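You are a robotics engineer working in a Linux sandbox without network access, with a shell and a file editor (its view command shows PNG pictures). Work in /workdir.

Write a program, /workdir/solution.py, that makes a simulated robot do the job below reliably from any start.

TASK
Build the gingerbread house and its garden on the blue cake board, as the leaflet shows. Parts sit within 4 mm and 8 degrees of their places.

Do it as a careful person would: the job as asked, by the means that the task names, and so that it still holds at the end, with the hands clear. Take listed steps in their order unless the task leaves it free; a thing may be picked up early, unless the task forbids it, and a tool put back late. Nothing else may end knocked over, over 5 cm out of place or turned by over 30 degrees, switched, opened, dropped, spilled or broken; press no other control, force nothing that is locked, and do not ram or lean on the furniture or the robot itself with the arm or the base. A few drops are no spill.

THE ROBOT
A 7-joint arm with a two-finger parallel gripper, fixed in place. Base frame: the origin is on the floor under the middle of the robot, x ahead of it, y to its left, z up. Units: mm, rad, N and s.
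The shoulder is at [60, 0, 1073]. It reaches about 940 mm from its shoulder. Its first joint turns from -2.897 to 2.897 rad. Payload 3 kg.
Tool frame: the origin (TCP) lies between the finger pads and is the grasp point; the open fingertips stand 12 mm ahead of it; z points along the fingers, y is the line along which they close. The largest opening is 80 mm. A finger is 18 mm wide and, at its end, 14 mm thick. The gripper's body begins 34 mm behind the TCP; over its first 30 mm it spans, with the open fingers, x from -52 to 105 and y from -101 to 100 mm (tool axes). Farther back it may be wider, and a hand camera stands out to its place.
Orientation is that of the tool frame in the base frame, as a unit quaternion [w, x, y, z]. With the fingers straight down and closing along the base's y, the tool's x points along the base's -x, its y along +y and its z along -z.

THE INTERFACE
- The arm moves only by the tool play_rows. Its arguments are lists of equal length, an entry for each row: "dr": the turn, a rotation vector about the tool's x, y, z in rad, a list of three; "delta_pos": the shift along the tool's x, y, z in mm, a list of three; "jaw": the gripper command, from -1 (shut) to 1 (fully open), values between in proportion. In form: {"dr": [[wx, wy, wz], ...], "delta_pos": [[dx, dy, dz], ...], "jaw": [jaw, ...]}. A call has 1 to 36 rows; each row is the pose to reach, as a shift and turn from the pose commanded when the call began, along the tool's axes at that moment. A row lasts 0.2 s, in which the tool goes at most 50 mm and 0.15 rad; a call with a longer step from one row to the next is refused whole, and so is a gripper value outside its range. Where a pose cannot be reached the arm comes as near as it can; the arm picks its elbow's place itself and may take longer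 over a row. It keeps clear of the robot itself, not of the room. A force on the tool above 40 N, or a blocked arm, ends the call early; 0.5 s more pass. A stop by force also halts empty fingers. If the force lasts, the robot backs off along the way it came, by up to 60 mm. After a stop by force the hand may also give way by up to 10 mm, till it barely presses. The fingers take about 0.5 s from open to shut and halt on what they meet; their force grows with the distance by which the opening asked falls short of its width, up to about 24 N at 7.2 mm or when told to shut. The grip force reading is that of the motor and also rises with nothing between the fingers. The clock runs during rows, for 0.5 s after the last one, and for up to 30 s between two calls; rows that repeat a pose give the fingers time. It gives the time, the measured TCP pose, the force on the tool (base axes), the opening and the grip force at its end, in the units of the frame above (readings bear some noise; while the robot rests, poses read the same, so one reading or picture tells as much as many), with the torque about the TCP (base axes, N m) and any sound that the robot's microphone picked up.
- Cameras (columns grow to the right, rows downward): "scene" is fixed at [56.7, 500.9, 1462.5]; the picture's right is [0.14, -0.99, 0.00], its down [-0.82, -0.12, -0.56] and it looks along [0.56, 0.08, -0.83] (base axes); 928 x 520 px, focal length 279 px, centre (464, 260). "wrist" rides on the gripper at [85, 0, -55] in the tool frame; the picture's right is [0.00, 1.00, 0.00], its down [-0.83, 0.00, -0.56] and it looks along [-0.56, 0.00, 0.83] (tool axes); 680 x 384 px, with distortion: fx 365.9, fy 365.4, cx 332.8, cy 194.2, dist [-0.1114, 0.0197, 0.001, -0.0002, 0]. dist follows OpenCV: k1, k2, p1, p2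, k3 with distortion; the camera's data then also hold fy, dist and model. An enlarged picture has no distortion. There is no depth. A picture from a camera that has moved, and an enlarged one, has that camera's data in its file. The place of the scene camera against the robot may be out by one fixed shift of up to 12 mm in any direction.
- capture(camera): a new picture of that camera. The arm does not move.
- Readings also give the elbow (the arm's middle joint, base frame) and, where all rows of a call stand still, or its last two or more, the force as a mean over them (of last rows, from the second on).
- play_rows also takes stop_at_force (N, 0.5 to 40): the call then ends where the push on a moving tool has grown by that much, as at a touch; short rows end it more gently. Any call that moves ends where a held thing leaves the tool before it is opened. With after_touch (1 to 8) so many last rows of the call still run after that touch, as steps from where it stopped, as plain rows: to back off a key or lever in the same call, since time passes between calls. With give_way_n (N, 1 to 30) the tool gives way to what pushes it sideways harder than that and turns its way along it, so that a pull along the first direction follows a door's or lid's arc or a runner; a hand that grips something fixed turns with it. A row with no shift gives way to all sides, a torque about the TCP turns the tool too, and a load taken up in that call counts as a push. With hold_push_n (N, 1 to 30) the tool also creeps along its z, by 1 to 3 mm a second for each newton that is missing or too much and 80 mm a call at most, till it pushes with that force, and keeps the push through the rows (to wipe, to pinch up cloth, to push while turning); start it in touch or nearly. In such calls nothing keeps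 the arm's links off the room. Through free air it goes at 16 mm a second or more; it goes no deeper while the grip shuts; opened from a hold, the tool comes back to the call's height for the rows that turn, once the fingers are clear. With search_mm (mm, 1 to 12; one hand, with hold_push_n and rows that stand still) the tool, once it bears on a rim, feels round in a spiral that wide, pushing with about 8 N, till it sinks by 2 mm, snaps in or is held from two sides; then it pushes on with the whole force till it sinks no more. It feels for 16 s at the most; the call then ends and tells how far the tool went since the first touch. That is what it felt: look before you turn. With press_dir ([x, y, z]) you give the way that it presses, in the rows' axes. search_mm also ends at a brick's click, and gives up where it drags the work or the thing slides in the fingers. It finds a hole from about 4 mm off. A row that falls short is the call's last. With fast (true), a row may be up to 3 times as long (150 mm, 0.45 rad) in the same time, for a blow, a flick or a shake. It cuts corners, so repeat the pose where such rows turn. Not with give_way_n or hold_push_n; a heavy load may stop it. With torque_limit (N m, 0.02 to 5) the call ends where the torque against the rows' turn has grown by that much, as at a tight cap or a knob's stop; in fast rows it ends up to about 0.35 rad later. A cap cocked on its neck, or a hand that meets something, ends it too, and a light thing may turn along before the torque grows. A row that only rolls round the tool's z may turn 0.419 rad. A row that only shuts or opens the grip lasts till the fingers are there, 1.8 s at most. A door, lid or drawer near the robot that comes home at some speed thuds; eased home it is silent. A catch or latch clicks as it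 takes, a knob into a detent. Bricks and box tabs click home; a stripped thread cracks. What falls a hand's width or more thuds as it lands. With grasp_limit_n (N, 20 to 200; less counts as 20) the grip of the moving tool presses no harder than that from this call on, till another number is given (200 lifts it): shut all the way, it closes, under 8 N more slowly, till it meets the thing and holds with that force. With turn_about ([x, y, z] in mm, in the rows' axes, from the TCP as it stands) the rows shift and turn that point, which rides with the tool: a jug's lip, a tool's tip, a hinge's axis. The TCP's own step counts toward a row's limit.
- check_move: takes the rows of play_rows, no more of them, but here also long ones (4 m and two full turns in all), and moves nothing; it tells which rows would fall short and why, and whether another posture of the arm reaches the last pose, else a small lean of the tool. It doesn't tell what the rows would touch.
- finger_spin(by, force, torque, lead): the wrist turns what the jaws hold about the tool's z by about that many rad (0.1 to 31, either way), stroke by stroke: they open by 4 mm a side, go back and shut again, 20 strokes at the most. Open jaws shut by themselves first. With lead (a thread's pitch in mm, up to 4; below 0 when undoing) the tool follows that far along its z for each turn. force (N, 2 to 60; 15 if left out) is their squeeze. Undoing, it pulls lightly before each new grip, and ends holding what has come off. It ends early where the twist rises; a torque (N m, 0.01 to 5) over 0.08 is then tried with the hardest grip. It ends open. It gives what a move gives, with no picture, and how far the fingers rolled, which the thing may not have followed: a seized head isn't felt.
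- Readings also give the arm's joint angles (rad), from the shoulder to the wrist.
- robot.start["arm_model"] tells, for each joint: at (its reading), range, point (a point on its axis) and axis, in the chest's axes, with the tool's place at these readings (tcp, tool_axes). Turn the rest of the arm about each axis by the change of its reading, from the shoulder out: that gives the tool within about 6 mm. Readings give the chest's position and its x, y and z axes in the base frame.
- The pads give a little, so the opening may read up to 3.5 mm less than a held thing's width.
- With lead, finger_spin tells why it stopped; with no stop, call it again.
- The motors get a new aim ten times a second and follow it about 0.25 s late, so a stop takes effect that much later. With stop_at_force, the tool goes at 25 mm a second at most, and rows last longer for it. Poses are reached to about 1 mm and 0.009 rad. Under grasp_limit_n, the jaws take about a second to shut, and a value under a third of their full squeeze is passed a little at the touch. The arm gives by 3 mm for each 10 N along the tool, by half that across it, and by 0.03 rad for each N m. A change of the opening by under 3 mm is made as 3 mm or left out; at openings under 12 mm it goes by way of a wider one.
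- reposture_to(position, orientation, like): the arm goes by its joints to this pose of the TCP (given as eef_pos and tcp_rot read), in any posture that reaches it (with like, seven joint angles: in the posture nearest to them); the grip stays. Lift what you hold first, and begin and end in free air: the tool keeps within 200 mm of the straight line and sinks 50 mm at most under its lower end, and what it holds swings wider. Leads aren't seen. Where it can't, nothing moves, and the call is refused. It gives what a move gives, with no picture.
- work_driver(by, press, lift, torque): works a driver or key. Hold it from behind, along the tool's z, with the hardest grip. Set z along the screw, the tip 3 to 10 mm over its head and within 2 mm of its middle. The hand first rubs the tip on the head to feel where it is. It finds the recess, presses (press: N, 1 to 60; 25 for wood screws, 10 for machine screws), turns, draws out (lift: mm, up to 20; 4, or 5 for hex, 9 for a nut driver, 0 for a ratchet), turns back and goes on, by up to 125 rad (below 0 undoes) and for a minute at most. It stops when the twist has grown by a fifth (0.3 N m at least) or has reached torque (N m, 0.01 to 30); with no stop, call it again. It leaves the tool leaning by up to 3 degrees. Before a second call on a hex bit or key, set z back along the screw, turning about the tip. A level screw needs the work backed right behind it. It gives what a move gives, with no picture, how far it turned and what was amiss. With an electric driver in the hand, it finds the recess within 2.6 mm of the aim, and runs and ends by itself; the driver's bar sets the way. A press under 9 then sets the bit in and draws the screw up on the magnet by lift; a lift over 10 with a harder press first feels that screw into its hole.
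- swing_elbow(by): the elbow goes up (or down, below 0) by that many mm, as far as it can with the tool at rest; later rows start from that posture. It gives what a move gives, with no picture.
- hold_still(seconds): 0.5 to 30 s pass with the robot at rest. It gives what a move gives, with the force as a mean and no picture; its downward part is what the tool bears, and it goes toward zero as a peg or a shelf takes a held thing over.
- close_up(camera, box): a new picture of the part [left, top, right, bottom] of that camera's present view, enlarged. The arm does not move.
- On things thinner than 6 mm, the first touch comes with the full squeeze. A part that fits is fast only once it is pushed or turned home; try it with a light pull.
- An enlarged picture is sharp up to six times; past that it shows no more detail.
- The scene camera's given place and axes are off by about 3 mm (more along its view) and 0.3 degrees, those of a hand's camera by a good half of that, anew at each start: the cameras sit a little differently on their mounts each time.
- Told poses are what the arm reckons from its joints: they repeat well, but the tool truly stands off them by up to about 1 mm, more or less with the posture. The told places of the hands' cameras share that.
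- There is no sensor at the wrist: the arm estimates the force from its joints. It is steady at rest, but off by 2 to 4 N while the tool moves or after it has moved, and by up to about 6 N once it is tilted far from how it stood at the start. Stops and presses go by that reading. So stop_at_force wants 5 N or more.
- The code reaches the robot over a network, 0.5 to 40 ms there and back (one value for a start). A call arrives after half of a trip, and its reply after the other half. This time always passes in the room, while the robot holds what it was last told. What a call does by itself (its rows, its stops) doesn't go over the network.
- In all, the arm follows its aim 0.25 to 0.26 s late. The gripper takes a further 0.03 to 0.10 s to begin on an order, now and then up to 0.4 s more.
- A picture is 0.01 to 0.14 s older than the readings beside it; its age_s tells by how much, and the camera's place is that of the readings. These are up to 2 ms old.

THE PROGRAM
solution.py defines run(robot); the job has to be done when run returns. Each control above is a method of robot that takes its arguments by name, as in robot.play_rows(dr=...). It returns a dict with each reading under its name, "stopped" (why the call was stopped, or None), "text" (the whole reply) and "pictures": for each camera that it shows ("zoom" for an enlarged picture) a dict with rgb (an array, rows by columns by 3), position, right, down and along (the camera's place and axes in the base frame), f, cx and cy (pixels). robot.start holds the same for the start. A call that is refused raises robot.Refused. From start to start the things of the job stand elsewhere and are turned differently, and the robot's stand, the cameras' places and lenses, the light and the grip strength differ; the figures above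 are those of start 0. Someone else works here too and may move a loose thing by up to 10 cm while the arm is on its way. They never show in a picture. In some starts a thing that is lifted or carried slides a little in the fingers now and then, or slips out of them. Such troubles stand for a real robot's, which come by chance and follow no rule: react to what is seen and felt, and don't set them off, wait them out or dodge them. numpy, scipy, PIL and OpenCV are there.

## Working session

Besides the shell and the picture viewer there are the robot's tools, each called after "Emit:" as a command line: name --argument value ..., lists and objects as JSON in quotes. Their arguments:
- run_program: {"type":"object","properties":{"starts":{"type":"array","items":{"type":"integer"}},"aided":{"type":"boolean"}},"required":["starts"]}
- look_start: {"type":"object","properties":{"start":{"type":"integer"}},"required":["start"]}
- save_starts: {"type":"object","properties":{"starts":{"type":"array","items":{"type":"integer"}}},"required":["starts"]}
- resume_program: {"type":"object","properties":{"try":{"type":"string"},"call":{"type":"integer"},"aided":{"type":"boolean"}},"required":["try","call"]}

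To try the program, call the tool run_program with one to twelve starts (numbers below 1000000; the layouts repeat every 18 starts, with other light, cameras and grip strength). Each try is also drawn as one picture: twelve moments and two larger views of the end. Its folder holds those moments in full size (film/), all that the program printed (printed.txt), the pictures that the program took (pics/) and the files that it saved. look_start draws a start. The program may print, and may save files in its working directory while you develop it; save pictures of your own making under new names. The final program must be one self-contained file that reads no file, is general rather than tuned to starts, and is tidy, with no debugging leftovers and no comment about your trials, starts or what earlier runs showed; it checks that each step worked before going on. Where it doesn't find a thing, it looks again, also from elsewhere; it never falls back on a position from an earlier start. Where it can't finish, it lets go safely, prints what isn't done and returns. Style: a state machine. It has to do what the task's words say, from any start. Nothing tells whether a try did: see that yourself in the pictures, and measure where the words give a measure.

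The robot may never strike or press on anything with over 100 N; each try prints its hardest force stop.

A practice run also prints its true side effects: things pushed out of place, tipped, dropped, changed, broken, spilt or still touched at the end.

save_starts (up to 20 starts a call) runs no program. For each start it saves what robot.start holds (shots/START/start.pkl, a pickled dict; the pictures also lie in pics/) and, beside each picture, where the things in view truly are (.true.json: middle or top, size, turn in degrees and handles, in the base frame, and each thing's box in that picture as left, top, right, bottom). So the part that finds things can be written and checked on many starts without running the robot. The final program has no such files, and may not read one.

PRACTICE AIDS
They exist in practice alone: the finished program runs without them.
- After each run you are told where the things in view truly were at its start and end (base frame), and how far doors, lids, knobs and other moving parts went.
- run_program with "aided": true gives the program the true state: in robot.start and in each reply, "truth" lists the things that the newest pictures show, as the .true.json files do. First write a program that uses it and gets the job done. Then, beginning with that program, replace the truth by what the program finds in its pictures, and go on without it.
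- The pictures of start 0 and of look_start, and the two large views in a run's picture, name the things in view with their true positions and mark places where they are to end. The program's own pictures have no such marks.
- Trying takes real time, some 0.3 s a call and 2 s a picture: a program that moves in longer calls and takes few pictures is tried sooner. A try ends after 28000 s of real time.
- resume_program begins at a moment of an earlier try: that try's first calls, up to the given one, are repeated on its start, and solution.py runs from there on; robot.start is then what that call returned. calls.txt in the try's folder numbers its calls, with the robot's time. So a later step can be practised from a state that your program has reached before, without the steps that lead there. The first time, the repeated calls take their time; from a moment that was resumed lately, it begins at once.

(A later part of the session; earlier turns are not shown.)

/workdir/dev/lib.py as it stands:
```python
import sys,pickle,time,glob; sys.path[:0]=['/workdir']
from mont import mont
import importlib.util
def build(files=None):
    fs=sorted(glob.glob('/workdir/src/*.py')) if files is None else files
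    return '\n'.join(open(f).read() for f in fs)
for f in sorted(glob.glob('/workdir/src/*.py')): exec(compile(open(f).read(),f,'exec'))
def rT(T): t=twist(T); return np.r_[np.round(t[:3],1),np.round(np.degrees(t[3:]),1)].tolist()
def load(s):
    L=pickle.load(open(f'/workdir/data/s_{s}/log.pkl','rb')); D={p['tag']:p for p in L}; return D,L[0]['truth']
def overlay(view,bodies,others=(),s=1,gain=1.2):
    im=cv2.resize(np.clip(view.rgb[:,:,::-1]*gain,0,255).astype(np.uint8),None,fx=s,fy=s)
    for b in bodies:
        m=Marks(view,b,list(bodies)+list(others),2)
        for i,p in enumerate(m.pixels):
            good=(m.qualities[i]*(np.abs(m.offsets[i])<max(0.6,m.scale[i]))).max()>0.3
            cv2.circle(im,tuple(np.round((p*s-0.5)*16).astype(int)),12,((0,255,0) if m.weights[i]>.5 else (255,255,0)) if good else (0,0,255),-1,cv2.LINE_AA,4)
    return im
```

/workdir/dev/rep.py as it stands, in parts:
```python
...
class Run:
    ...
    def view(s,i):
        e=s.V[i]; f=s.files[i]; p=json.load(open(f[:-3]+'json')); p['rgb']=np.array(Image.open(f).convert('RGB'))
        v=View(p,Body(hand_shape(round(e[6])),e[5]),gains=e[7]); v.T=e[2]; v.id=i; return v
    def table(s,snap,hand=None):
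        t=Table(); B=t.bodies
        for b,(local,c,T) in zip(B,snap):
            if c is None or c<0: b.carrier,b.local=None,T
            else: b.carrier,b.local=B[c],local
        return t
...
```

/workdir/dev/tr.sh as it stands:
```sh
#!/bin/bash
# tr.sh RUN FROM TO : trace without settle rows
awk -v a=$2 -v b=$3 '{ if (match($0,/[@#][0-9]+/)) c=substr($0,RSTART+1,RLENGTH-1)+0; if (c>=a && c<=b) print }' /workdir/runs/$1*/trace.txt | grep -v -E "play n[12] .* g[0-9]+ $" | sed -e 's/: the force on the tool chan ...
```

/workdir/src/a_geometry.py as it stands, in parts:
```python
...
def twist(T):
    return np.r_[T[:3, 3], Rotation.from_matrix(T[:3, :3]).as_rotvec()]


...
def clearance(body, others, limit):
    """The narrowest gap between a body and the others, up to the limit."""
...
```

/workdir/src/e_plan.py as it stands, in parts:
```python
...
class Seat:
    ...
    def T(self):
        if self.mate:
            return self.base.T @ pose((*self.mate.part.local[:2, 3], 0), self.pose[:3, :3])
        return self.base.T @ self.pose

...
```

```bash
cd /workdir; dev/tr.sh 044_start232 520 880 | grep -v short | cut -c1-230 | head -330
```

```text
   #520 play n3 d[0,0,0] f[1.9,4.0,1.2] w17.6 g8 
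LIFT @520 t849 real2110 
   #521 play n6 d[-7.4,0.2,-14.2] f[2.4,2.9,-1.4] w17.6 g8 
   #522 play n5 d[-11.6,0.3,-22.1] f[2.1,2.5,0.5] w17.6 g8 
CARRY @522 t852 real2117 
   #524 play n29 d[-323.0,38.9,166.3] f[0.9,1.1,1.4] w17.6 g7 
  held purple gumdrop [525,526] as 0.45 best 0.53  
  fit board [525] 0.88 [-0.2 -0.6 0.8|0 0 0.1] err[-1.6,0.5,1.4] -0 t0
INSERT @526 t859 real2134 
   #527 play n6 d[7.7,0,18.9] f[2.6,1.0,1.6] w17.6 g8 
  held purple gumdrop [528,529] as 0.52 best 0.57  
  fit board [528] 0.86 [0.2 -0.2 0.6|0 0 0] err[-1.6,0.2,1.3] -0 t0
   #532 play n7 d[3.7,0,9.0] f[3.4,0.7,5.0] w17.6 g8 
  held purple gumdrop [533,534] as 0.30 best 0.38  
  fit board [533] 0.83 [0 -0.1 0.5|0 0 0] err[-1.7,0.1,1.1] -0 t0
BACK_OFF @534 t866 real2156 
   #535 play n8 d[-11.4,0.1,-27.9] f[2.0,0.9,-1.4] w17.6 g8 
  held purple gumdrop [536,537] as 0.47 best 0.50  
  fit board [536] 0.88 [-0.2 0.3 0.4|0 0 0] err[-1.5,0.5,1.1] -0 t0
INSERT @537 t869 real2168 
   #538 play n6 d[7.8,0,19.2] f[1.3,1.0,0.3] w17.6 g8 
  held purple gumdrop [539,540] as 0.49 best 0.53  
  fit board [539] 0.87 [0.3 0 0.6|0 0 -0.1] err[-1.3,0.3,1.2] -1 t0
   #543 play n7 d[3.6,0,8.8] f[3.1,1.2,2.0] w17.6 g8 
  held purple gumdrop [544,545] as 0.27 best 0.33  
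  fit board [544] 0.83 [-0.2 -0.2 0.4|0 0 0] err[-1.5,0.3,1.0] -1 t0
BACK_OFF @545 t877 real2190 
   #546 play n8 d[-11.6,0.1,-28.5] f[2.2,-1.0,-0.8] w17.6 g8 
  held purple gumdrop [547,548] as 0.44 best 0.52  
  fit board [547] 0.88 [0 0.2 0.6|0 0 0] err[-1.4,0.4,1.2] -0 t0
INSERT @548 t880 real2201 
   #549 play n6 d[7.8,-0.1,19.0] f[1.8,-0.3,0.9] w17.6 g8 
  held purple gumdrop [550,551] as 0.51 best 0.53  
  fit board [550] 0.86 [0.1 -0.2 0.7|0 0 0] err[-1.5,0.2,1.3] -1 t0
   #553 play n7 d[3.8,0,9.2] f[2.0,1.5,2.9] w17.6 g8 
  held purple gumdrop [554,555] as 0.28 best 0.32  
  fit board [554] 0.84 [-0.1 -0.1 0.4|0 0 0] err[-1.7,0.2,1.0] -0 t0
BACK_OFF @555 t887 real2223 
   #556 play n8 d[-11.3,0.1,-27.7] f[0.5,1.1,0.7] w17.6 g7 
  held purple gumdrop [557,558] as 0.35 best 0.45  
  fit board [557] 0.87 [0 0.1 0.6|0 0 0] err[-1.6,0.3,1.2] -0 t0
INSERT @558 t890 real2235 
   #559 play n5 d[7.5,0,18.5] f[1.3,0.5,0.9] w17.6 g8 
  held purple gumdrop [560,561] as 0.34 best 0.46  
  fit board [560] 0.86 [-0.1 0.2 0.6|0 0 0] err[-1.5,0.5,1.3] -1 t0
   #563 play n7 d[3.8,0,9.4] f[2.9,0.8,0.4] w17.6 g8 
  held purple gumdrop [564,565] as 0.32 best 0.36  
  fit board [564] 0.84 [0.3 -0.3 0.5|0 0 0] err[-1.5,0.1,1.2] -1 t0
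RELEASE @565 t896 real2253 purple gumdrop off [-1.8 0.4 2.1|0.4 0 0]
   #566 play n3 d[0,0,0] f[1.7,0.2,0.1] w33.6 g0 
   #567 play n7 d[-10.3,0,-25.3] f[0.7,-1.0,-0.6] w33.6 g0 
CHECK @567 t900 real2262 purple gumdrop off [0 0 0|0 0 0]
   #569 play n10 d[5.4,-1.4,-105.8] f[0.9,-0.1,-0.6] w33.6 g0 
   #570 swin n0 d[0] f[0.8,0.1,-0.6] w33.6 g0 
   #574 play n22 d[-44.6,-44.6,0] f[-0.6,-0.8,0.1] w33.6 g0 
  fit board [571,572,575,576] 0.76 [-0.1 0.9 0|0 0.1 0] err[-0.9,0.8,0.7] -1 t0
  ident purple gumdrop [571,572,575,576] True [0.77,0.77] [0.1 -0.4 1.7|1.3 -9.9 -166.0] 
SEEK @576 t909 real2277 
   #578 play n23 d[-41.2,78.0,-96.5] f[1.8,2.1,0] w33.6 g0 
   #581 play n18 d[-43.2,-70.4,-4.3] f[1.1,0.7,1.5] w33.6 g0 
   #584 play n16 d[-66.1,33.7,-6.5] f[2.3,2.4,-0.6] w33.6 g0 
   #585 play n15 d[4.0,66.2,0.2] f[1.0,-0.8,1.1] w33.6 g0 
  fit board [579,582,586] 0.74 [-0.2 -0.1 0|0 0 0] err[-1.2,0.8,0.6] -1 t0
  ident purple gumdrop [579,582,586] True [0.82,0.84,0.82,0.84] [1.7 0.7 0.6|6.6 -8.2 -102.9] 
EXAMINE @586 t927 real2310 
   #588 play n9 d[-18.2,-14.1,73.7] f[1.0,1.3,1.4] w33.6 g0 
   #592 play n26 d[-85.4,-68.0,4.4] f[0.7,0.5,1.6] w33.6 g0 
  ident purple gumdrop [590,594] True [0.82,0.82,0.82,0.82] [0 1.0 1.5|1.9 -3.2 -121.6] 
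CHOOSE @594 t943 real2339 
APPROACH @595 t943 real2362 orange gumdrop grip [-0.4 1.0 20.8|-13.0 -19.4 -66.6] open 34/34 try 1
   #596 play n3 d[0,0,0] f[0.7,0.7,1.8] w33.6 g0 
   #598 play n15 d[132.5,-113.7,82.6] f[2.4,4.5,-0.2] w33.6 g0 
  fit orange gumdrop [599,600] 0.92 [1.7 -1.2 0.6|-1.9 -0.4 -0.2]
  fit orange gumdrop [599,600] 0.92 [0.4 -0.6 0.2|0 0 -0.1]
GRASP @600 t961 real2369 
   #601 play n3 d[15.3,1.4,44.2] f[1.2,3.8,-0.4] w33.6 g0 
  fit orange gumdrop [602,603] 0.88 [0 -0.7 0.1|0 0 0]
  fit orange gumdrop [599,600,602,603] 0.90 [-1.0 2.6 2.5|-3.3 -1.3 -0.1]
  fit orange gumdrop [599,600,602,603] 0.91 [-0.5 1.2 -0.7|0 0 -0.5]
   #605 play n8 d[8.8,0,21.6] f[0.9,3.9,2.0] w33.6 g0 
   #607 play n3 d[0,0,0] f[1.1,2.5,0.9] w22.4 g0 
   #608 play n3 d[0,0,0] f[1.2,2.4,0.9] w17.6 g8 
LIFT @608 t969 real2382 
   #609 play n6 d[-6.0,-0.1,-14.8] f[1.0,3.7,0.4] w17.6 g8 
   #610 play n5 d[-9.4,-0.1,-23.2] f[2.9,2.2,-0.8] w17.6 g8 
CARRY @610 t972 real2388 
   #612 play n16 d[-136.7,68.7,53.1] f[1.5,-0.3,0.2] w17.6 g8 
   #613 play n15 d[-134.4,44.4,37.8] f[1.1,1.5,-0.8] w17.6 g7 
   #614 swin n0 d[0] f[1.5,0.3,1.6] w17.6 g8 
  held orange gumdrop [615,616] as 0.63 best 0.66  
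  fit board [615] 0.89 [0.5 -0.8 0.5|0 0 -0.2] err[-1.4,0,1.1] -1 t0
INSERT @616 t981 real2409 
   #617 play n6 d[7.9,0,19.7] f[1.3,-0.7,2.3] w17.6 g7 
  held orange gumdrop [618,619] as 0.56 best 0.56  
  fit board [618] 0.86 [-0.2 0.3 0.6|0 0.1 0] err[-1.3,0.3,1.2] -1 t0
   #622 play n7 d[3.9,0,9.6] f[0.7,-0.4,0.8] w17.6 g7 
  held orange gumdrop [623,624] as 0.29 best 0.37  
  fit board [623] 0.84 [0.1 -0.2 0.3|0 0 0] err[-1.4,0.1,0.9] -1 t0
RELEASE @624 t988 real2431 orange gumdrop off [0.2 -0.2 2.2|-0.3 -0.3 0]
   #625 play n3 d[0,0,0] f[1.1,-0.7,1.7] w33.6 g0 
   #626 play n7 d[-10.3,0.1,-25.3] f[1.8,-0.1,-0.4] w33.6 g0 
CHECK @626 t992 real2439 orange gumdrop off [0 0 0|0 0 0]
   #628 play n18 d[-8.6,-32.1,-99.6] f[1.1,0.3,0.4] w33.6 g0 
   #629 swin n0 d[0] f[1.1,0.3,0.6] w33.6 g0 
   #633 play n22 d[-44.6,44.7,-0.1] f[1.2,0.8,1.2] w33.6 g0 
   #634 swin n0 d[0] f[1.4,0.4,1.2] w33.6 g0 
  fit board [630,631,635,636] 0.78 [-0.3 0.5 -0.1|0 0 0.1] err[-1.2,0.6,0.6] -1 t0
  ident orange gumdrop [630,631,635,636] True [0.83,0.83] [0.8 0.5 0.1|2.0 -2.5 -104.1] 
CHOOSE @636 t1004 real2458 
APPROACH @637 t1004 real2471 yellow gumdrop grip [0 1.1 20.8|-17.3 -17.3 -88.8] open 34/34 try 1
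   #638 play n3 d[0,0,0] f[1.4,0.2,1.1] w33.6 g0 
   #640 play n20 d[-121.7,-176.9,35.2] f[2.0,2.3,0.6] w33.6 g0 
   #641 play n19 d[149.6,-132.6,0.2] f[0.4,2.6,-0.4] w33.6 g0 
  fit yellow gumdrop [642,643] 0.94 [-0.2 -2.1 1.1|-4.4 -0.1 0.2]
GRASP @643 t1020 real2486 
   #644 play n3 d[18.2,-0.3,42.1] f[0.9,3.5,-0.2] w33.6 g0 
  fit yellow gumdrop [645,646] 0.88 [0.3 -0.2 0|0 0 0]
  fit yellow gumdrop [642,643,645,646] 0.92 [-0.2 0.5 1.0|-3.3 0.1 0.3]
   #649 play n8 d[8.7,0,21.6] f[0.2,2.9,2.6] w33.6 g0 
   #652 play n3 d[0,0,0] f[-0.4,2.8,2.2] w22.4 g0 
   #653 play n3 d[0,0,0] f[-0.5,3.1,2.5] w17.6 g8 
LIFT @653 t1030 real2500 
   #654 play n6 d[-6.8,-0.1,-14.5] f[0.3,3.6,0.5] w17.6 g8 
   #655 play n5 d[-12.4,-0.1,-21.7] f[0.7,4.3,-1.2] w17.6 g8 
CARRY @655 t1033 real2507 
   #657 play n19 d[-121.2,-107.4,0.8] f[2.6,1.8,-0.3] w17.6 g8 
   #658 play n19 d[-128.8,29.2,91.0] f[0.3,2.1,0.4] w17.6 g8 
   #659 swin n0 d[0] f[1.9,2.4,0.1] w17.6 g8 
  held yellow gumdrop [660,661] as 0.60 best 0.60  
  fit board [660] 0.87 [0.1 -0.4 0.6|0 0 0.1] err[-1.4,0.2,1.3] -1 t0
INSERT @661 t1043 real2535 
   #662 play n6 d[7.9,0,19.5] f[1.4,0.1,0.9] w17.6 g8 
  held yellow gumdrop [663,664] as 0.39 best 0.53  
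  fit board [663] 0.84 [-0.1 0.3 0.6|0 0 0] err[-1.2,0.5,1.3] -1 t0
   #665 play n7 d[3.7,0,9.2] f[1.4,-1.1,3.5] w17.6 g8 
  held yellow gumdrop [666,667] as 0.35 best 0.48  
  fit board [666] 0.76 [0 -0.4 0.7|0 0 0] err[-1.5,0.3,1.4] -1 t0
BACK_OFF @667 t1049 real2554 
   #668 play n8 d[-11.4,-0.1,-28.4] f[2.4,0.4,-0.2] w17.6 g8 
  held yellow gumdrop [669,670] as 0.56 best 0.56  
  fit board [669] 0.86 [-0.2 0 0.6|0 0 0.1] err[-1.6,0.4,1.3] -0 t0
INSERT @670 t1052 real2564 
   #671 play n6 d[7.7,0.1,19.0] f[3.1,-0.6,1.8] w17.6 g8 
  held yellow gumdrop [672,673] as 0.53 best 0.53  
  fit board [672] 0.83 [0.1 0.3 0.5|0 0 0] err[-1.4,0.6,1.1] -1 t0
   #674 play n7 d[3.8,0,9.5] f[2.3,0.5,2.7] w17.6 g8 
  held yellow gumdrop [675,676] as 0.38 best 0.46  
  fit board [675] 0.75 [0.2 -0.2 0.7|0 0 0] err[-1.4,0.3,1.4] -1 t0
RELEASE @676 t1058 real2581 yellow gumdrop off [-0.1 -0.7 2.7|0 0.2 0.1]
   #677 play n3 d[0,0,0] f[1.8,0.7,1.4] w33.6 g0 
   #678 play n7 d[-10.2,-0.1,-25.3] f[2.0,0.2,-0.2] w33.6 g0 
CHECK @678 t1062 real2591 yellow gumdrop off [0 0 0|0 0 0]
   #680 play n14 d[2.5,16.0,-103.9] f[1.4,0.5,-0.7] w33.6 g0 
   #684 play n22 d[-44.9,-44.9,-0.2] f[0.6,1.2,0.3] w33.6 g0 
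  fit board [681,682,685,686] 0.73 [-0.5 0.6 0|0 0.1 0.1] err[-1.3,1.0,0.7] -0 t0
  ident yellow gumdrop [681,682,685,686] True [0.87,0.87] [0.3 1.9 2.6|15.3 -0.8 -6.6] 
SEEK @686 t1071 real2607 
   #688 play n20 d[-18.8,73.1,-96.1] f[1.6,2.1,-0.2] w33.6 g0 
   #691 play n18 d[-43.1,-70.7,-4.3] f[0.1,0.1,0.3] w33.6 g0 
   #694 play n16 d[-66.0,33.9,-6.5] f[0.4,0.5,-0.9] w33.6 g0 
   #695 play n15 d[4.4,66.8,-0.1] f[1.6,0,0.7] w33.6 g0 
  fit board [689,692,696] 0.75 [0.1 -0.1 0.2|0 0 -0.1] err[-1.3,0.9,0.8] -1 t0
  ident yellow gumdrop [689,692,696] True [0.95,0.95,0.94,0.96] [0.3 2.9 3.2|19.5 -0.4 -2.8] 
EXAMINE @696 t1089 real2645 
   #698 play n9 d[-17.7,-14.1,71.4] f[1.8,1.3,1.0] w33.6 g0 
   #702 play n26 d[-85.7,-67.9,4.4] f[-0.3,2.1,-0.4] w33.6 g0 
  ident yellow gumdrop [700,704] True [0.82,0.81,0.8,0.82] [-0.2 2.1 2.8|18.2 0 -0.3] 
CHOOSE @704 t1106 real2679 
APPROACH @705 t1106 real2708 purple gumdrop grip [0 1.5 20.6|-23.5 -23.5 -87.8] open 34/34 try 2
   #706 play n3 d[0,0,0] f[-0.5,2.3,-0.6] w33.6 g0 
   #708 play n21 d[-99.7,29.4,82.4] f[0.5,-1.2,0.5] w33.6 g0 
  fit board [709,710] 0.84 [-0.1 -0.4 0.2|0 0 0] err[-1.7,0.7,0.9] -1 t0
  fit purple gumdrop [709,710] 0.85 [0.1 -0.1 0|0 0 0]
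GRASP @710 t1127 real2718 
   #711 play n3 d[23.6,0.2,40.2] f[0.9,-1.7,0.2] w33.6 g0 
  fit purple gumdrop [712,713] 0.77 [-0.2 0 0|0 0 0]
   #716 play n8 d[11.7,0,20.4] f[2.0,0.6,1.0] w33.6 g0 
   #717 play n3 d[0,0,0] f[2.1,0.7,1.1] w22.4 g0 
   #718 play n3 d[0,0,0] f[1.6,0.5,1.2] w17.9 g8 
LIFT @718 t1136 real2734 
   #719 play n6 d[-8.0,0,-13.9] f[2.3,-0.9,0.9] w17.9 g8 
   #720 play n5 d[-11.3,0,-22.3] f[1.0,-1.3,-1.5] w17.6 g7 
CARRY @720 t1139 real2741 
   #722 play n8 d[6.2,0.6,6.8] f[0.9,-0.3,-0.4] w17.6 g8 
  held purple gumdrop [723,724] as 0.46 best 0.47  
  fit board [723] 0.87 [0.1 -0.3 0.4|0 0 0] err[-1.8,0.4,1.0] -1 t0
INSERT @724 t1141 real2749 
   #725 play n6 d[11.3,0,19.5] f[3.9,0.9,1.4] w17.6 g7 
  held purple gumdrop [726,727] as 0.40 best 0.46  
  fit board [726] 0.81 [0.3 0.1 0.4|0 0 0] err[-1.6,0.2,1.1] -1 t0
   #732 play n7 d[5.2,0,9.1] f[4.8,1.5,3.3] w17.6 g8 
  held purple gumdrop [733,734] as 0.31 best 0.31  
  fit board [733] 0.75 [0.1 0.1 0.3|0 0.1 0] err[-1.5,0.2,1.0] -0 t0
RELEASE @734 t1151 real2777 purple gumdrop off [-0.1 -0.6 2.5|-0.2 0.1 -0.2]
   #735 play n3 d[0,0,0] f[2.7,0.5,1.0] w33.6 g0 
   #736 play n7 d[-13.8,0,-23.8] f[1.7,0.5,1.0] w33.6 g0 
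CHECK @736 t1156 real2787 purple gumdrop off [0 0 0|0 0 0]
   #738 play n15 d[-13.2,15.7,-103.3] f[2.3,3.4,-0.3] w33.6 g0 
   #742 play n22 d[-44.6,-44.5,-0.1] f[0.1,0.4,-0.3] w33.6 g0 
  fit board [739,740,743,744] 0.77 [0.2 0.7 0.1|0 0 0] err[-0.9,0.6,0.8] -1 t0
  ident purple gumdrop [739,740,743,744] True [0.79,0.79] [0.4 0.1 1.4|8.1 -1.2 -17.3] 
SEEK @744 t1164 real2805 
   #746 play n19 d[-12.7,70.4,-96.7] f[2.7,0.9,1.5] w33.6 g0 
   #749 play n18 d[-43.1,-70.6,-4.2] f[0.4,0.7,0.2] w33.6 g0 
   #752 play n16 d[-66.1,33.8,-6.5] f[-0.1,-0.2,0.3] w33.6 g0 
   #753 play n15 d[4.3,66.6,0.4] f[2.2,1.4,-0.5] w33.6 g0 
  fit board [747,750,754] 0.75 [-0.3 -0.1 0|0 0 0] err[-1.2,0.7,0.7] -1 t0
  ident purple gumdrop [747,750,754] True [0.78,0.75,0.77,0.82] [0 3.7 2.7|25.5 -0.3 -1.5] 
EXAMINE @754 t1182 real2842 
   #756 play n9 d[-17.7,-14.3,72.6] f[1.2,0.4,2.0] w33.6 g0 
   #760 play n26 d[-85.5,-68.1,4.5] f[0.3,2.0,1.4] w33.6 g0 
  ident purple gumdrop [758,762] True [0.82,0.81,0.8,0.83] [-0.4 -0.7 1.2|5.6 0.5 9.5] 
CHOOSE @762 t1201 real2874 
APPROACH @768 t1201 real2983 yellow gumdrop grip [0 2.1 20.1|-35.2 35.2 84.9] open 34/34 try 0
   #769 play n3 d[0,0,0] f[0.3,2.2,1.5] w33.6 g0 
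   #771 play n18 d[-25.5,-26.9,11.9] f[0.3,-0.4,0.5] w33.6 g0 
   #772 play n17 d[3.0,-11.2,74.2] f[1.3,-0.7,2.1] w33.6 g0 
  fit board [773,774] 0.37 [0 0 0.4|0 0 0.2] err[-1.2,0.7,1.0] -0 t0
  fit yellow gumdrop [773,774] 0.87 [-0.1 0.3 0|0 0 0]
GRASP @774 t1256 real2999 
   #775 play n3 d[-32.8,0.3,32.0] f[0.9,0.7,0.4] w33.6 g0 
  fit yellow gumdrop [776,777] 00 [0 0 0|0 0 0]
SEEK @777 t1258 real3009 
   #779 play n23 d[5.7,-0.7,-111.6] f[2.4,1.1,-0.1] w33.6 g0 
   #780 play n22 d[1.4,25.1,-100.6] f[1.2,0.8,1.9] w33.6 g0 
   #783 play n18 d[-42.9,-70.7,-4.1] f[0.1,-0.2,1.2] w33.6 g0 
   #786 play n16 d[-66.0,33.9,-6.6] f[0.6,-0.7,0.7] w33.6 g0 
   #787 play n15 d[4.1,66.5,0] f[1.7,1.2,0.2] w33.6 g0 
  fit board [781,784,788] 0.65 [-0.3 0.1 0.1|0 0 0] err[-1.3,1.0,0.8] -1 t0
  ident yellow gumdrop [781,784,788] True [0.97,0.96,0.96,0.97] at[488.3 390.5 757.0|10.8 24.2 130.0] 
EXAMINE @788 t1280 real3051 
   #790 play n9 d[-17.5,-13.8,71.8] f[1.3,0.3,1.6] w33.6 g0 
   #794 play n26 d[-85.6,-67.9,4.6] f[1.4,1.0,-0.3] w33.6 g0 
  ident yellow gumdrop [792,796] True [0.8,0.79,0.79,0.8] at[489.4 392.3 756.9|7.5 12.0 115.5] 
CHOOSE @796 t1298 real3082 
APPROACH @797 t1298 real3115 yellow gumdrop grip [-0.7 1.7 20.4|-21.8 -32.6 -65.0] open 34/34 try 2
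   #798 play n3 d[0,0,0] f[1.6,0.9,-0.4] w33.6 g0 
   #800 play n19 d[-71.0,-13.8,81.1] f[1.2,-2.2,2.9] w33.9 g1 
  fit board [801,802] 0.76 [0.6 -1.1 0.5|0 0 -0.2] err[-1.7,-0.2,1.2] -1 t0
  fit yellow gumdrop [801,802] 0.90 [0 0.1 0|-0.2 0 -0.1]
GRASP @802 t1322 real3129 
   #803 play n3 d[28.9,-0.2,36.3] f[-0.9,-1.7,3.3] w33.6 g0 
  fit yellow gumdrop [804,805] 0.88 [0 -0.1 0|0 0 -0.1]
   #807 play n8 d[14.3,0,18.9] f[-0.4,-0.4,0.5] w33.9 g0 stopped in row 6
   #808 play n6 d[-14.2,0.1,-19.0] f[0.8,-0.1,-1.7] w33.6 g0 
SEEK @808 t1328 real3154 
   #810 play n12 d[-3.0,25.5,-200.5] f[2.2,0.3,-0.3] w33.6 g0 
   #813 play n18 d[-43.3,-70.5,-4.0] f[1.4,1.3,-1.1] w33.6 g0 
   #816 play n16 d[-66.1,33.8,-6.4] f[1.2,0.5,-0.2] w33.6 g0 
   #817 play n15 d[4.1,66.2,0] f[1.0,1.5,0.2] w33.6 g0 
  fit board [811,814,818] 0.60 [-0.6 1.1 0|0 0 0.2] err[-1.4,1.0,0.7] -1 t0
  ident yellow gumdrop [811,814,818] True [0.8,0.8,0.54,0.82] [-0.7 2.0 2.5|12.6 2.1 19.2] 
EXAMINE @818 t1342 real3183 
   #820 play n9 d[-17.7,-13.2,71.9] f[1.3,1.8,0.7] w33.6 g0 
   #824 play n26 d[-85.3,-68.1,4.4] f[0.8,2.6,-0.2] w33.6 g0 
  ident yellow gumdrop [822,826] True [0.73,0.68,0.66,0.74] [-1.5 2.3 3.2|20.0 4.9 27.6] 
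CHOOSE @826 t1361 real3211 
APPROACH @828 t1361 real3278 yellow gumdrop grip [0 2.1 20.1|-35.2 35.2 84.9] open 34/34 try 0
   #829 play n3 d[0,0,0] f[0.8,2.8,-0.2] w33.6 g0 
   #831 play n18 d[-45.7,-9.7,13.1] f[1.9,-0.3,0.3] w33.6 g0 
   #832 play n18 d[-11.7,-25.7,76.5] f[0.9,-0.2,0.8] w33.6 g0 
  fit board [833,834] 0.39 [-0.2 0.2 0.5|0 0 0.2] err[-1.3,1.3,1.2] -0 t0
  fit yellow gumdrop [833,834] 0.21 [-0.3 0 0|0 0 0]
SEEK @834 t1401 real3292 
   #836 play n24 d[-1.0,-4.3,-114.5] f[1.3,0.4,0.4] w33.6 g0 
   #837 play n24 d[-7.4,45.5,-59.5] f[0.8,2.0,0.3] w33.6 g0 
   #840 play n18 d[-43.1,-70.6,-4.2] f[-0.4,-0.6,2.0] w33.6 g0 
   #843 play n16 d[-66.0,33.8,-6.4] f[1.6,1.4,1.7] w33.6 g0 
   #844 play n15 d[4.1,66.6,0.4] f[2.4,1.4,-0.1] w33.6 g0 
  fit board [838,841,845] 0.60 [0 0 0.2|0 0 0] err[-1.4,1.1,0.9] -1 t0
  ident yellow gumdrop [838,841,845] True [0.8,0.78,0.78,0.81] at[488.4 390.6 757.4|9.5 21.9 131.8] 
EXAMINE @845 t1424 real3331 
   #847 play n9 d[-17.7,-14.3,71.2] f[0.8,0.7,0.4] w33.6 g0 
   #851 play n26 d[-85.5,-67.7,4.1] f[1.9,1.0,0.2] w33.6 g0 
  ident yellow gumdrop [849,853] True [0.71,0.66,0.72,0.72] at[489.8 392.5 756.1|7.0 11.4 116.6] 
CHOOSE @853 t1441 real3358 
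APPROACH @854 t1441 real3385 yellow gumdrop grip [-0.7 1.7 20.4|-21.8 -32.6 -65.0] open 34/34 try 3
   #855 play n3 d[0,0,0] f[2.0,1.0,0] w33.6 g0 
   #857 play n19 d[-71.0,-13.8,82.2] f[1.3,0.2,0.4] w33.6 g0 
  fit board [858,859] 0.63 [0.4 -0.5 0.3|0 0 0] err[-1.4,0.4,1.0] -1 t0
  fit yellow gumdrop [858,859] 0.79 [0.3 -0.2 0|-0.1 0 0]
GRASP @859 t1462 real3393 
   #860 play n3 d[28.1,-0.3,36.8] f[-0.9,-2.4,4.4] w33.6 g0 stopped in row 3: the force on the tool passed its limit at 40 N (the readings a
  fit yellow gumdrop [861,862] 0.77 [0.3 0 0|0 0 0]
   #865 play n2 d[2.4,0.6,3.8] f[0.8,-2.4,2.6] w33.3 g0 stopped in row 2: the force on the tool passed its limit at 40 N (the readings are f
   #867 play n8 d[14.3,0.1,18.9] f[-2.7,-6.1,8.7] w33.6 g0 stopped in row 3
   #868 play n6 d[-14.5,-0.1,-18.8] f[1.4,-0.3,-0.2] w33.6 g0 
SEEK @868 t1470 real3431 
   #870 play n13 d[4.2,27.6,-185.6] f[-0.1,1.1,-1.1] w33.6 g0 
   #873 play n18 d[-41.6,-70.0,-5.0] f[0.1,0.6,-1.7] w33.6 g0 
   #876 play n16 d[-66.2,33.5,-6.2] f[3.6,1.6,-0.8] w33.6 g0 
   #877 play n15 d[5.5,66.9,-0.2] f[1.5,-0.1,-1.7] w33.6 g0 
  fit board [871,874,878] 0.53 [-0.1 0.5 0.4|0 0 0] err[-1.1,-0.1,1.0] -1 t0
  ident yellow gumdrop [871,874,878] True [0.69,0.75,0.75,0.75] [-1.1 1.7 1.8|12.7 3.4 30.5] 
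EXAMINE @878 t1485 real3470 
   #880 play n9 d[-17.6,-14.6,72.1] f[0.1,-0.8,1.7] w33.6 g0 
```

```bash
cd /workdir; ./py rep.py 044_start232 3 0.7 689 773 776 781 801 804 811 833 838 858 861 871
```

```text
(no output)
```

View /workdir/m.png

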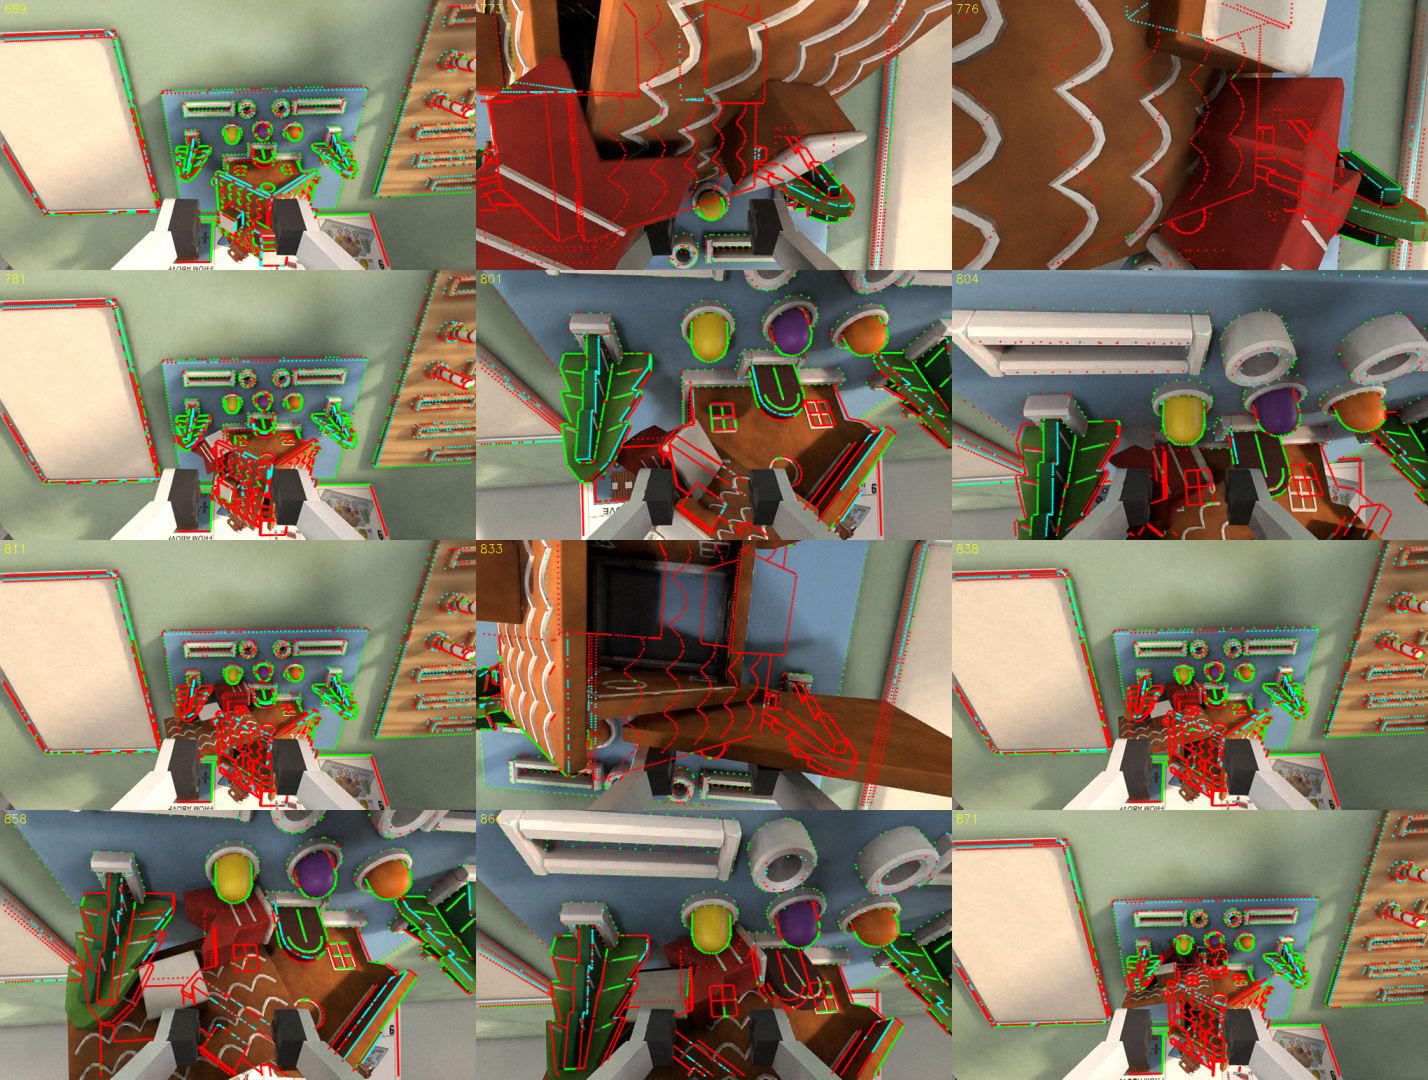

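```bash
cd /workdir; cat > dev/t20.py <<'E'
from rep import *
r=Run('044_start232')
for i in (762,773,776,781):
    if i not in r.V: continue
    v=r.view(i); t=r.table(r.V[i][9])
    print(i, np.round(twist(v.hand.T)[:3],1), np.round(v.hand.T[:3,2],2), 'cam', np.round(v.origin,1))
    for b in t.bodies:
        c=clearance(v.hand,[b],40)
        if c<40: print('   ',getattr(b,'name','?'),round(c,1), np.round(b.centre,1))
for c in range(763,781):
    if c in r.C and r.C[c][2]!='close_up':
        e=r.C[c]; print(c,e[2],e[4].get('eef_pos'),e[4].get('force'),e[4].get('heard'),e[4].get('elbow'),e[4].get('joint angles') or e[4].get('joint_angles'))
print(r.C[772][4].keys())
for t in r.V[773][10]: print(t['name'] if 'name' in t else t, t['centre'], t.get('tilt'))
E
./py t20.py
```

```text
762 [467.4 354.5 922.2] [-0.01  0.05 -1.  ] cam [482.9 267.4 974. ]
773 [508.4 409.  842.5] [ 0.33  0.31 -0.89] cam [544.4 445.5 931.6]
    gable 7.1 [495.4 460.7 806.4]
    wall 24.0 [561.4 451.9 782.8]
    door 26.7 [481.2 447.2 777.2]
    dark tree 26.6 [552.5 366.8 789. ]
    pale tree 16.1 [552.6 366.7 793.1]
    roof -3.2 [554.4 459.6 843.7]
    roof 9.2 [497.8 519.3 843.6]
    chimney 28.5 [526.2 489.6 875.9]
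776 [498.1 398.7 799.9] [ 0.33  0.31 -0.89] cam [534.1 435.1 888.9]
    ? 18.2 [496.8 461.7 754.6]
    gable 17.8 [495.4 460.8 806.4]
    wall 24.1 [561.4 451.9 782.8]
    door 3.5 [481.2 447.3 777.2]
    dark tree 14.6 [552.5 366.8 789. ]
    pale tree 8.9 [552.5 366.7 793.1]
    roof 13.2 [554.4 459.7 843.7]
    roof 17.6 [497.8 519.4 843.6]
    chimney 15.3 [526.2 489.6 875.9]
    purple gumdrop 9.5 [457.5 424.2 765.7]
    yellow gumdrop 8.7 [491.6 392.7 767. ]
781 [433.1 339.8 996.6] [-0.07 -0.06 -1.  ] cam [ 375.   284.3 1060.5]
763 check_move None None None None None
764 check_move None None None None None
765 check_move None None None None None
766 check_move None None None None None
767 check_move None None None None None
768 check_move None None None None None
769 play_rows [467.4, 354.4, 922.1] [0.3, 2.2, 1.5] None [158.9, 96.0, 1369.1] [0.859, 0.183, -0.15, 2.264, 0.113, 0.677, -1.098]
770 check_move None None None None None
771 play_rows [489.9, 384.0, 911.6] [0.3, -0.4, 0.5] None [177.0, 100.0, 1361.1] [0.682, 0.237, 0.047, 2.311, 0.058, 0.328, -2.241]
772 play_rows [508.4, 409.0, 842.5] [1.3, -0.7, 2.1] None [230.8, 138.0, 1315.1] [0.675, 0.482, 0.014, 2.283, -0.286, -0.098, -2.918]
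775 play_rows [498.1, 398.7, 799.9] [0.9, 0.7, 0.4] None [240.9, 159.3, 1293.0] [0.742, 0.576, -0.059, 2.295, -0.291, -0.209, -2.897]
778 check_move None None None None None
779 play_rows [463.9, 368.6, 902.1] [2.4, 1.1, -0.1] None [154.0, 110.0, 1366.1] [1.012, 0.209, -0.262, 2.358, 0.119, 0.407, -1.602]
780 play_rows [433.1, 339.8, 996.6] [1.2, 0.8, 1.9] None [123.0, 59.0, 1388.1] [1.077, 0.012, -0.339, 2.239, 0.003, 0.986, -0.007]
dict_keys(['stopped', 'text', 'time_s', 'eef_pos', 'tcp_rot', 'force', 'torque', 'width', 'grasp_force', 'joint angles', 'elbow', "joints allow a turn about the tool's z of", 'chest position', 'chest axes', 'truth'])
cake board [498.0, 461.0, 754.0] 0
gingerbread gable [499.0, 463.0, 807.0] 4
gingerbread wall [492.0, 528.0, 784.0] 2
gingerbread roof [549.0, 430.0, 866.0] 60
dark tree biscuit [406.0, 521.0, 789.0] 0
pale tree biscuit [406.0, 521.0, 793.0] 0
fence wafer [63.0, 611.0, 767.0] 0
candy stick [221.0, 533.0, 778.0] 0
gingerbread gable [558.0, 519.0, 807.0] 2
gingerbread wall [563.0, 453.0, 784.0] 2
gingerbread roof [500.0, 521.0, 844.0] 38
dark tree biscuit [553.0, 367.0, 789.0] 0
pale tree biscuit [553.0, 366.0, 793.0] 0
fence wafer [128.0, 549.0, 767.0] 0
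candy stick [258.0, 571.0, 778.0] 0
chocolate door [482.0, 447.0, 777.0] 0
```

```bash
cd /workdir; dev/tr.sh 044_start226 690 900 | grep -v short | cut -c1-150 | head -150
```

```text
   #692 play n10 d[0,0,27.8] f[0.7,-1.8,0.7] w74.4 g0 
   #693 play n3 d[0,0,0] f[0.4,-1.2,0.9] w62.5 g0 
   #694 play n3 d[0,0,0] f[0.3,-1.2,0.9] w60.1 g1 
LIFT @694 t1088 real2587 
   #695 play n6 d[0,0,-16.0] f[0.6,-1.5,0] w60.1 g1 
   #696 play n5 d[0.2,0,-25.0] f[0.2,-1.9,-1.4] w60.1 g1 
CARRY @696 t1091 real2595 
   #698 play n25 d[96.7,391.8,2.6] f[0.9,-1.7,0.5] w60.1 g1 
  held fence [699,700] as 0.90 best 0.92   err[1.0,-0.1,0.6] 0 t0
  fit board [699] 0.84 [0.3 0.4 0.4|0 0 -0.1] err[0.4,0.4,1.0] -0 t0
INSERT @700 t1097 real2613 
   #701 play n6 d[0,0,21.3] f[0.1,-1.4,1.2] w60.1 g2 
  held fence [702,703] as 0.70 best 0.91 MOVED [-0.3 -0.1 -0.7|0 -1.2 0]  err[0.6,0,2.0] 0 t0
  fit board [702] 0.82 [0.4 -0.1 0.8|0 0 -0.1] err[0.7,0.7,1.4] -0 t0
   #705 play n9 d[-0.2,0,12.1] f[0.2,-1.4,0.4] w60.1 g2 
  held fence [706,707] as 0.82 best 0.88   err[-0.3,0.1,2.3] -0 t1
  fit board [706] 0.78 [0.2 -0.2 0.5|0 0 0] err[1.1,0.6,1.1] -0 t0
RELEASE @707 t1107 real2644 fence off [-0.2 -0.5 1.4|-0.2 0 0]
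   #708 play n3 d[0,0,0] f[0,-1.5,0.6] w73.9 g0 
   #709 play n8 d[0.6,0,-31.8] f[1.0,-1.0,-0.8] w73.9 g0 
CHECK @709 t1113 real2653 fence off [0 0 0|0 0 0]
   #711 play n9 d[45.8,-2.8,-88.8] f[-1.0,-2.5,0.5] w73.9 g0 
   #715 play n20 d[-46.7,0.1,-0.2] f[0.8,-2.7,-0.4] w73.9 g0 
   #716 play n19 d[3.2,42.4,0.1] f[1.2,-1.6,0] w73.9 g0 
   #717 swin n0 d[0] f[1.3,-1.3,-0.1] w73.9 g0 
  fit board [712,713,718,719] 0.79 [-0.6 0.1 -0.2|0 -0.1 0.2] err[0.6,0.3,0.4] -0 t0
  ident fence [712,713,718,719] True [0.91,0.91,0.91,0.91] [-0.2 0.2 -0.4|0 0 -0.2]  err[0,0.3,-0.3] -0 t0
CHOOSE @719 t1125 real2680 
APPROACH @720 t1125 real2684 fence grip [0 0 30.0|0 0 -90.0] open 74/74 try 1
   #721 play n3 d[0,0,0] f[1.2,-1.2,-0.2] w73.9 g0 
   #722 play n3 d[0,0,0] f[1.2,-1.3,-0.1] w69.1 g0 
   #723 play n3 d[0,0,0] f[1.1,-1.2,-0.1] w66.0 g0 
   #724 play n3 d[0,0,0] f[1.2,-1.3,-0.2] w62.0 g0 
   #725 play n3 d[0,0,0] f[1.2,-1.3,-0.2] w4.0 g0 
   #726 play n3 d[0,0,0] f[1.3,-1.2,-0.1] w73.0 g0 
   #727 play n3 d[0,0,0] f[1.2,-1.2,-0.2] w69.1 g0 
   #728 play n3 d[0,0,0] f[1.3,-1.3,-0.1] w66.0 g0 
   #729 play n3 d[0,0,0] f[1.2,-1.2,-0.2] w62.0 g0 
   #730 play n3 d[0,0,0] f[1.2,-1.3,-0.2] w7.7 g0 
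   #731 play n3 d[0,0,0] f[1.3,-1.3,-0.1] w73.3 g0 
   #732 play n3 d[0,0,0] f[1.3,-1.4,-0.2] w69.3 g0 
   #733 play n3 d[0,0,0] f[1.3,-1.4,-0.2] w66.2 g0 
   #734 play n3 d[0,0,0] f[1.3,-1.3,-0.3] w62.3 g0 
   #735 play n3 d[0,0,0] f[1.3,-1.3,-0.2] w74.1 g0 
   #737 play n27 d[222.6,-13.7,27.9] f[1.4,-1.9,1.7] w74.1 g0 
   #738 play n27 d[-136.0,176.1,28.8] f[1.2,-2.5,0] w74.1 g0 
   #739 swin n0 d[0] f[0.9,-1.5,0.4] w74.1 g0 
  fit rack [740,741] 0.86 [-0.2 0.1 0.4|0 0 0.1]
  fit fence [740,741] 0.87 [0 0.2 0.2|0.3 0 -0.1] err[0.7,1.3,1.0] -0 t0
GRASP @741 t1161 real2732 
   #742 play n3 d[-0.2,-0.6,42.3] f[1.2,-1.1,0.7] w74.1 g0 
  fit fence [743,744] 0.89 [-0.1 0.6 0.1|0.1 0 -0.1] err[1.1,1.8,1.0] -0 t0
   #746 play n10 d[0,0,27.8] f[1.5,0.1,1.4] w74.1 g0 
   #747 play n3 d[0,0,0] f[1.4,0,1.4] w62.3 g0 
   #748 play n3 d[0,0,0] f[1.5,0.1,1.4] w60.1 g2 
LIFT @748 t1169 real2746 
   #749 play n6 d[0,0,-16.0] f[1.0,-1.1,-0.9] w60.1 g2 
   #750 play n5 d[0.2,0.1,-25.0] f[0.6,-2.1,-1.3] w60.1 g2 
CARRY @750 t1172 real2754 
   #752 play n16 d[137.3,252.7,-146.0] f[1.0,-0.9,0] w60.1 g2 
   #753 play n15 d[235.4,67.1,149.5] f[0.7,-1.1,0] w60.1 g2 
  held fence [754,755] as 0.57 best 0.93 MOVED [-0.6 0.3 -1.1|0 -0.8 0]  err[0.4,-0.5,1.7] -0 t1
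  fit board [754] 0.78 [-0.7 -0.1 0.9|0 0 0] err[0.1,-0.3,1.6] -0 t0
INSERT @755 t1180 real2779 
   #756 play n6 d[0,0,20.8] f[0.4,-1.5,1.1] w60.1 g3 
  held fence [757,758] as 0.90 best 0.91   err[0.6,-0.1,2.0] -0 t1
  fit board [757] 0.77 [0.2 0 0.6|0 0 0.1] err[0.2,-0.2,1.3] -0 t0
   #760 play n8 d[-0.2,0,11.7] f[-3.9,-3.9,5.8] w60.9 g4 
  held fence [761,762] as 0.49 best 0.69 MOVED [0 -0.2 -2.0|0.2 1.9 -0.1]  err[0.1,-0.2,1.1] -0 t4
  fit board [761] 0.77 [0 0 0.6|0 0 0] err[0.2,-0.2,1.3] -0 t0
RELEASE @762 t1190 real2811 fence off [0.8 1.1 5.0|1.7 -0.1 0]
   #763 play n3 d[0,0,0] f[0,-1.1,1.8] w73.7 g0 
   #764 play n8 d[0.4,0.2,-31.8] f[1.2,-1.5,-1.1] w73.7 g0 
CHECK @764 t1195 real2827 fence off [0 0 0|0 0 0]
   #766 play n9 d[42.4,15.1,-89.2] f[0,-0.9,-0.9] w73.7 g0 
   #770 play n16 d[-40.4,16.7,0] f[1.5,-2.9,0.7] w73.7 g0 
   #771 play n15 d[2.7,38.4,-0.6] f[1.6,-1.2,-0.3] w73.7 g0 
   #772 swin n0 d[0] f[0.7,-0.9,-0.9] w73.7 g0 
  fit board [767,768,773,774] 0.74 [0 0.2 -0.2|0.1 0 -0.2] err[0.1,-0.1,0.5] -0 t0
  ident fence [767,768,773,774] True [0.58,0.62,0.91,0.91] [-1.2 -0.3 3.0|-0.4 6.9 0.2]  err[0.3,-0.1,-0.1] 0 t7
SEEK @774 t1206 real2848 
   #776 play n17 d[-0.3,-67.2,-89.5] f[0.7,-0.1,0.4] w73.7 g0 
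   #779 play n18 d[-43.4,-70.6,-4.1] f[-0.3,-1.5,-0.5] w73.7 g0 
   #782 play n16 d[-66.1,33.9,-6.4] f[-0.7,-2.0,0] w73.7 g0 
   #783 play n15 d[4.1,66.3,0.1] f[0.4,-3.0,0.5] w73.7 g0 
  fit board [777,780,784] 0.71 [0.2 -0.1 -0.3|0.1 0 0] err[0.3,0,0.3] -0 t0
  ident fence [777,780,784] True [0.73,0.73,0.78,0.79] [-1.3 -0.1 3.0|-0.2 6.9 0.4]  err[0.7,-0.1,-0.2] 0 t7
EXAMINE @784 t1226 real2897 
   #786 play n9 d[-17.6,-13.6,64.8] f[0.9,-2.4,0.5] w73.7 g0 
   #787 swin n0 d[0] f[0.2,-1.2,1.1] w73.7 g0 
   #791 play n26 d[-85.6,-67.8,4.3] f[0.6,-1.4,0.7] w73.7 g0 
  ident fence [789,793] True [0.89,0.89,0.89,0.89] [-1.2 -0.1 3.2|-0.1 6.9 0.3]  err[0.6,-0.1,0] 0 t7
CHOOSE @793 t1250 real2947 
SEEK @793 t1250 real2948 
   #795 play n13 d[-36.1,16.1,-74.7] f[0.3,-1.7,-0.4] w73.7 g0 
   #798 play n20 d[-21.5,-36.1,-5.8] f[0.7,-1.4,0.3] w73.7 g0 
   #801 play n17 d[-31.1,16.4,-8.4] f[0.7,-1.9,0.2] w73.7 g0 
   #802 play n17 d[0.2,35.9,0.2] f[1.1,-2.3,1.0] w73.7 g0 
  fit board [796,799,803] 0.69 [-0.1 0.1 0|0.1 0.1 0] err[0.2,0,0.6] -0 t0
  ident fence [796,799,803] True [0.74,0.72,0.72,0.74] [-1.2 -0.7 3.3|-0.7 6.9 0.5]  err[0.1,0.3,0.3] 0 t7
EXAMINE @803 t1281 real3003 
   #805 play n11 d[7.6,-13.4,80.4] f[-0.4,-0.8,0.6] w73.7 g0 
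   #809 play n26 d[-85.6,-67.8,4.3] f[-0.1,-1.3,0.4] w73.7 g0 
  ident fence [807,811] True [0.88,0.89,0.9,0.9] [-1.1 -0.2 3.4|-0.3 7.0 0.2]  err[0.3,0,0.4] 0 t7
CHOOSE @811 t1305 real3048 
SEEK @811 t1305 real3048 
   #813 play n27 d[-109.1,109.5,-43.9] f[1.0,-2.8,-0.3] w73.7 g0 
   #816 play n18 d[-62.8,-103.0,4.5] f[0.4,-0.4,0.4] w73.7 g0 
   #819 play n30 d[-183.4,93.4,12.1] f[1.2,-2.5,0.1] w73.7 g0 
  fit board [814,817,820] 0.74 [0.1 -0.2 -0.2|0 0 -0.1] err[0.4,-0.1,0.5] -0 t0
  ident fence [814,817,820] True [0.79,0.78,0.79,0.79] [-1.2 -0.2 3.4|0.1 6.9 0.2]  err[0.5,-0.1,0.4] -0 t7
EXAMINE @820 t1335 real3104 
   #822 play n8 d[-44.1,-13.5,52.3] f[0.2,-0.9,0] w73.7 g0 
   #826 play n26 d[-85.7,-67.8,4.5] f[0.6,-0.8,1.0] w73.7 g0 
  ident fence [824,828] True [0.86,0.87,0.87,0.87] [-1.1 -0.4 3.1|-0.2 6.9 0.3]  err[0.3,-0.1,0.2] 0 t7
CHOOSE @828 t1360 real3148 
SEEK @828 t1360 real3149 
   #830 play n10 d[-14.0,9.2,-70.8] f[-0.1,-2.3,-1.1] w73.7 g0 
   #833 play n19 d[-32.3,-53.5,-5.9] f[0.3,-0.6,0.8] w73.7 g0 
   #836 play n17 d[-49.3,25.6,-9.1] f[0.5,-2.8,0.7] w73.7 g0 
   #837 play n16 d[3.0,50.6,0.8] f[1.1,-2.1,0.4] w73.7 g0 
  fit board [831,834,838] 0.69 [-0.3 0 -0.1|0 0 0.1] err[0.2,-0.3,0.5] -0 t0
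  ident fence [831,834,838] True [0.74,0.73,0.77,0.78] [-1.3 -0.5 3.1|-0.5 6.9 0.4]  err[0.3,0,0.1] 0 t7
EXAMINE @838 t1385 real3194 
   #840 play n10 d[-4.6,-13.7,72.0] f[1.5,-0.7,0.9] w73.7 g0 
   #844 play n26 d[-85.5,-67.8,4.3] f[0.1,-1.5,0.5] w73.7 g0 
  ident fence [842,846] True [0.88,0.88,0.87,0.88] [-1.7 -0.3 3.1|-0.3 6.9 0.3]  err[0.7,0.1,0.1] 0 t7
CHOOSE @846 t1407 real3233 
SEEK @846 t1407 real3233 
   #848 play n21 d[-55.8,96.0,-55.8] f[0.1,-2.0,0.7] w73.7 g0 
   #851 play n17 d[-53.5,-87.2,-0.9] f[0,-0.2,0.6] w73.7 g0 
   #854 play n29 d[-155.3,79.1,-2.4] f[0.6,-1.5,0.5] w73.7 g0 
  fit board [849,852,855] 0.72 [0.3 0.1 0|0 0 0] err[0.3,-0.1,0.6] -0 t0
  ident fence [849,852,855] True [0.75,0.75,0.75,0.76] [-1.1 -0.3 3.2|-0.2 6.9 0.1]  err[0.4,-0.1,0.4] -0 t7
EXAMINE @855 t1435 real3280 
   #857 play n8 d[-29.9,-14.3,57.8] f[0.7,-0.5,0.7] w73.7 g0 
   #861 play n26 d[-85.7,-67.5,4.5] f[1.1,0.2,0.1] w73.7 g0 
  ident fence [859,863] True [0.91,0.91,0.91,0.92] [-1.0 -0.5 3.2|-0.1 6.9 0.4]  err[0.2,0,0.4] 0 t7
CHOOSE @863 t1456 real3317 
SEEK @863 t1456 real3318 
   #865 play n14 d[-10.0,48.3,-65.3] f[1.9,-1.7,-0.2] w73.7 g0 
   #868 play n18 d[-42.8,-70.7,-4.3] f[1.9,-1.0,-0.1] w73.7 g0 
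   #871 play n16 d[-66.0,34.0,-6.5] f[2.1,-2.0,0] w73.7 g0 
   #872 play n15 d[4.1,66.8,0.3] f[2.2,-2.5,0.3] w73.7 g0 
  fit board [866,869,873] 0.70 [0 -0.1 0.1|0.1 0 0] err[0.4,-0.1,0.8] -0 t0
  ident fence [866,869,873] True [0.78,0.78,0.81,0.81] [-1.1 0.1 3.2|0.3 6.9 0.6]  err[0.6,-0.4,0.5] 0 t7
EXAMINE @873 t1483 real3367 
   #875 play n9 d[-17.8,-14.0,64.1] f[1.2,-1.6,1.7] w73.7 g0 
   #879 play n26 d[-85.8,-67.7,4.3] f[0.7,-1.2,0.3] w73.7 g0 
  ident fence [877,881] True [0.9,0.9,0.9,0.9] [-1.1 0 2.8|0.3 6.9 0.3]  err[0.6,-0.3,0.2] 0 t7
```

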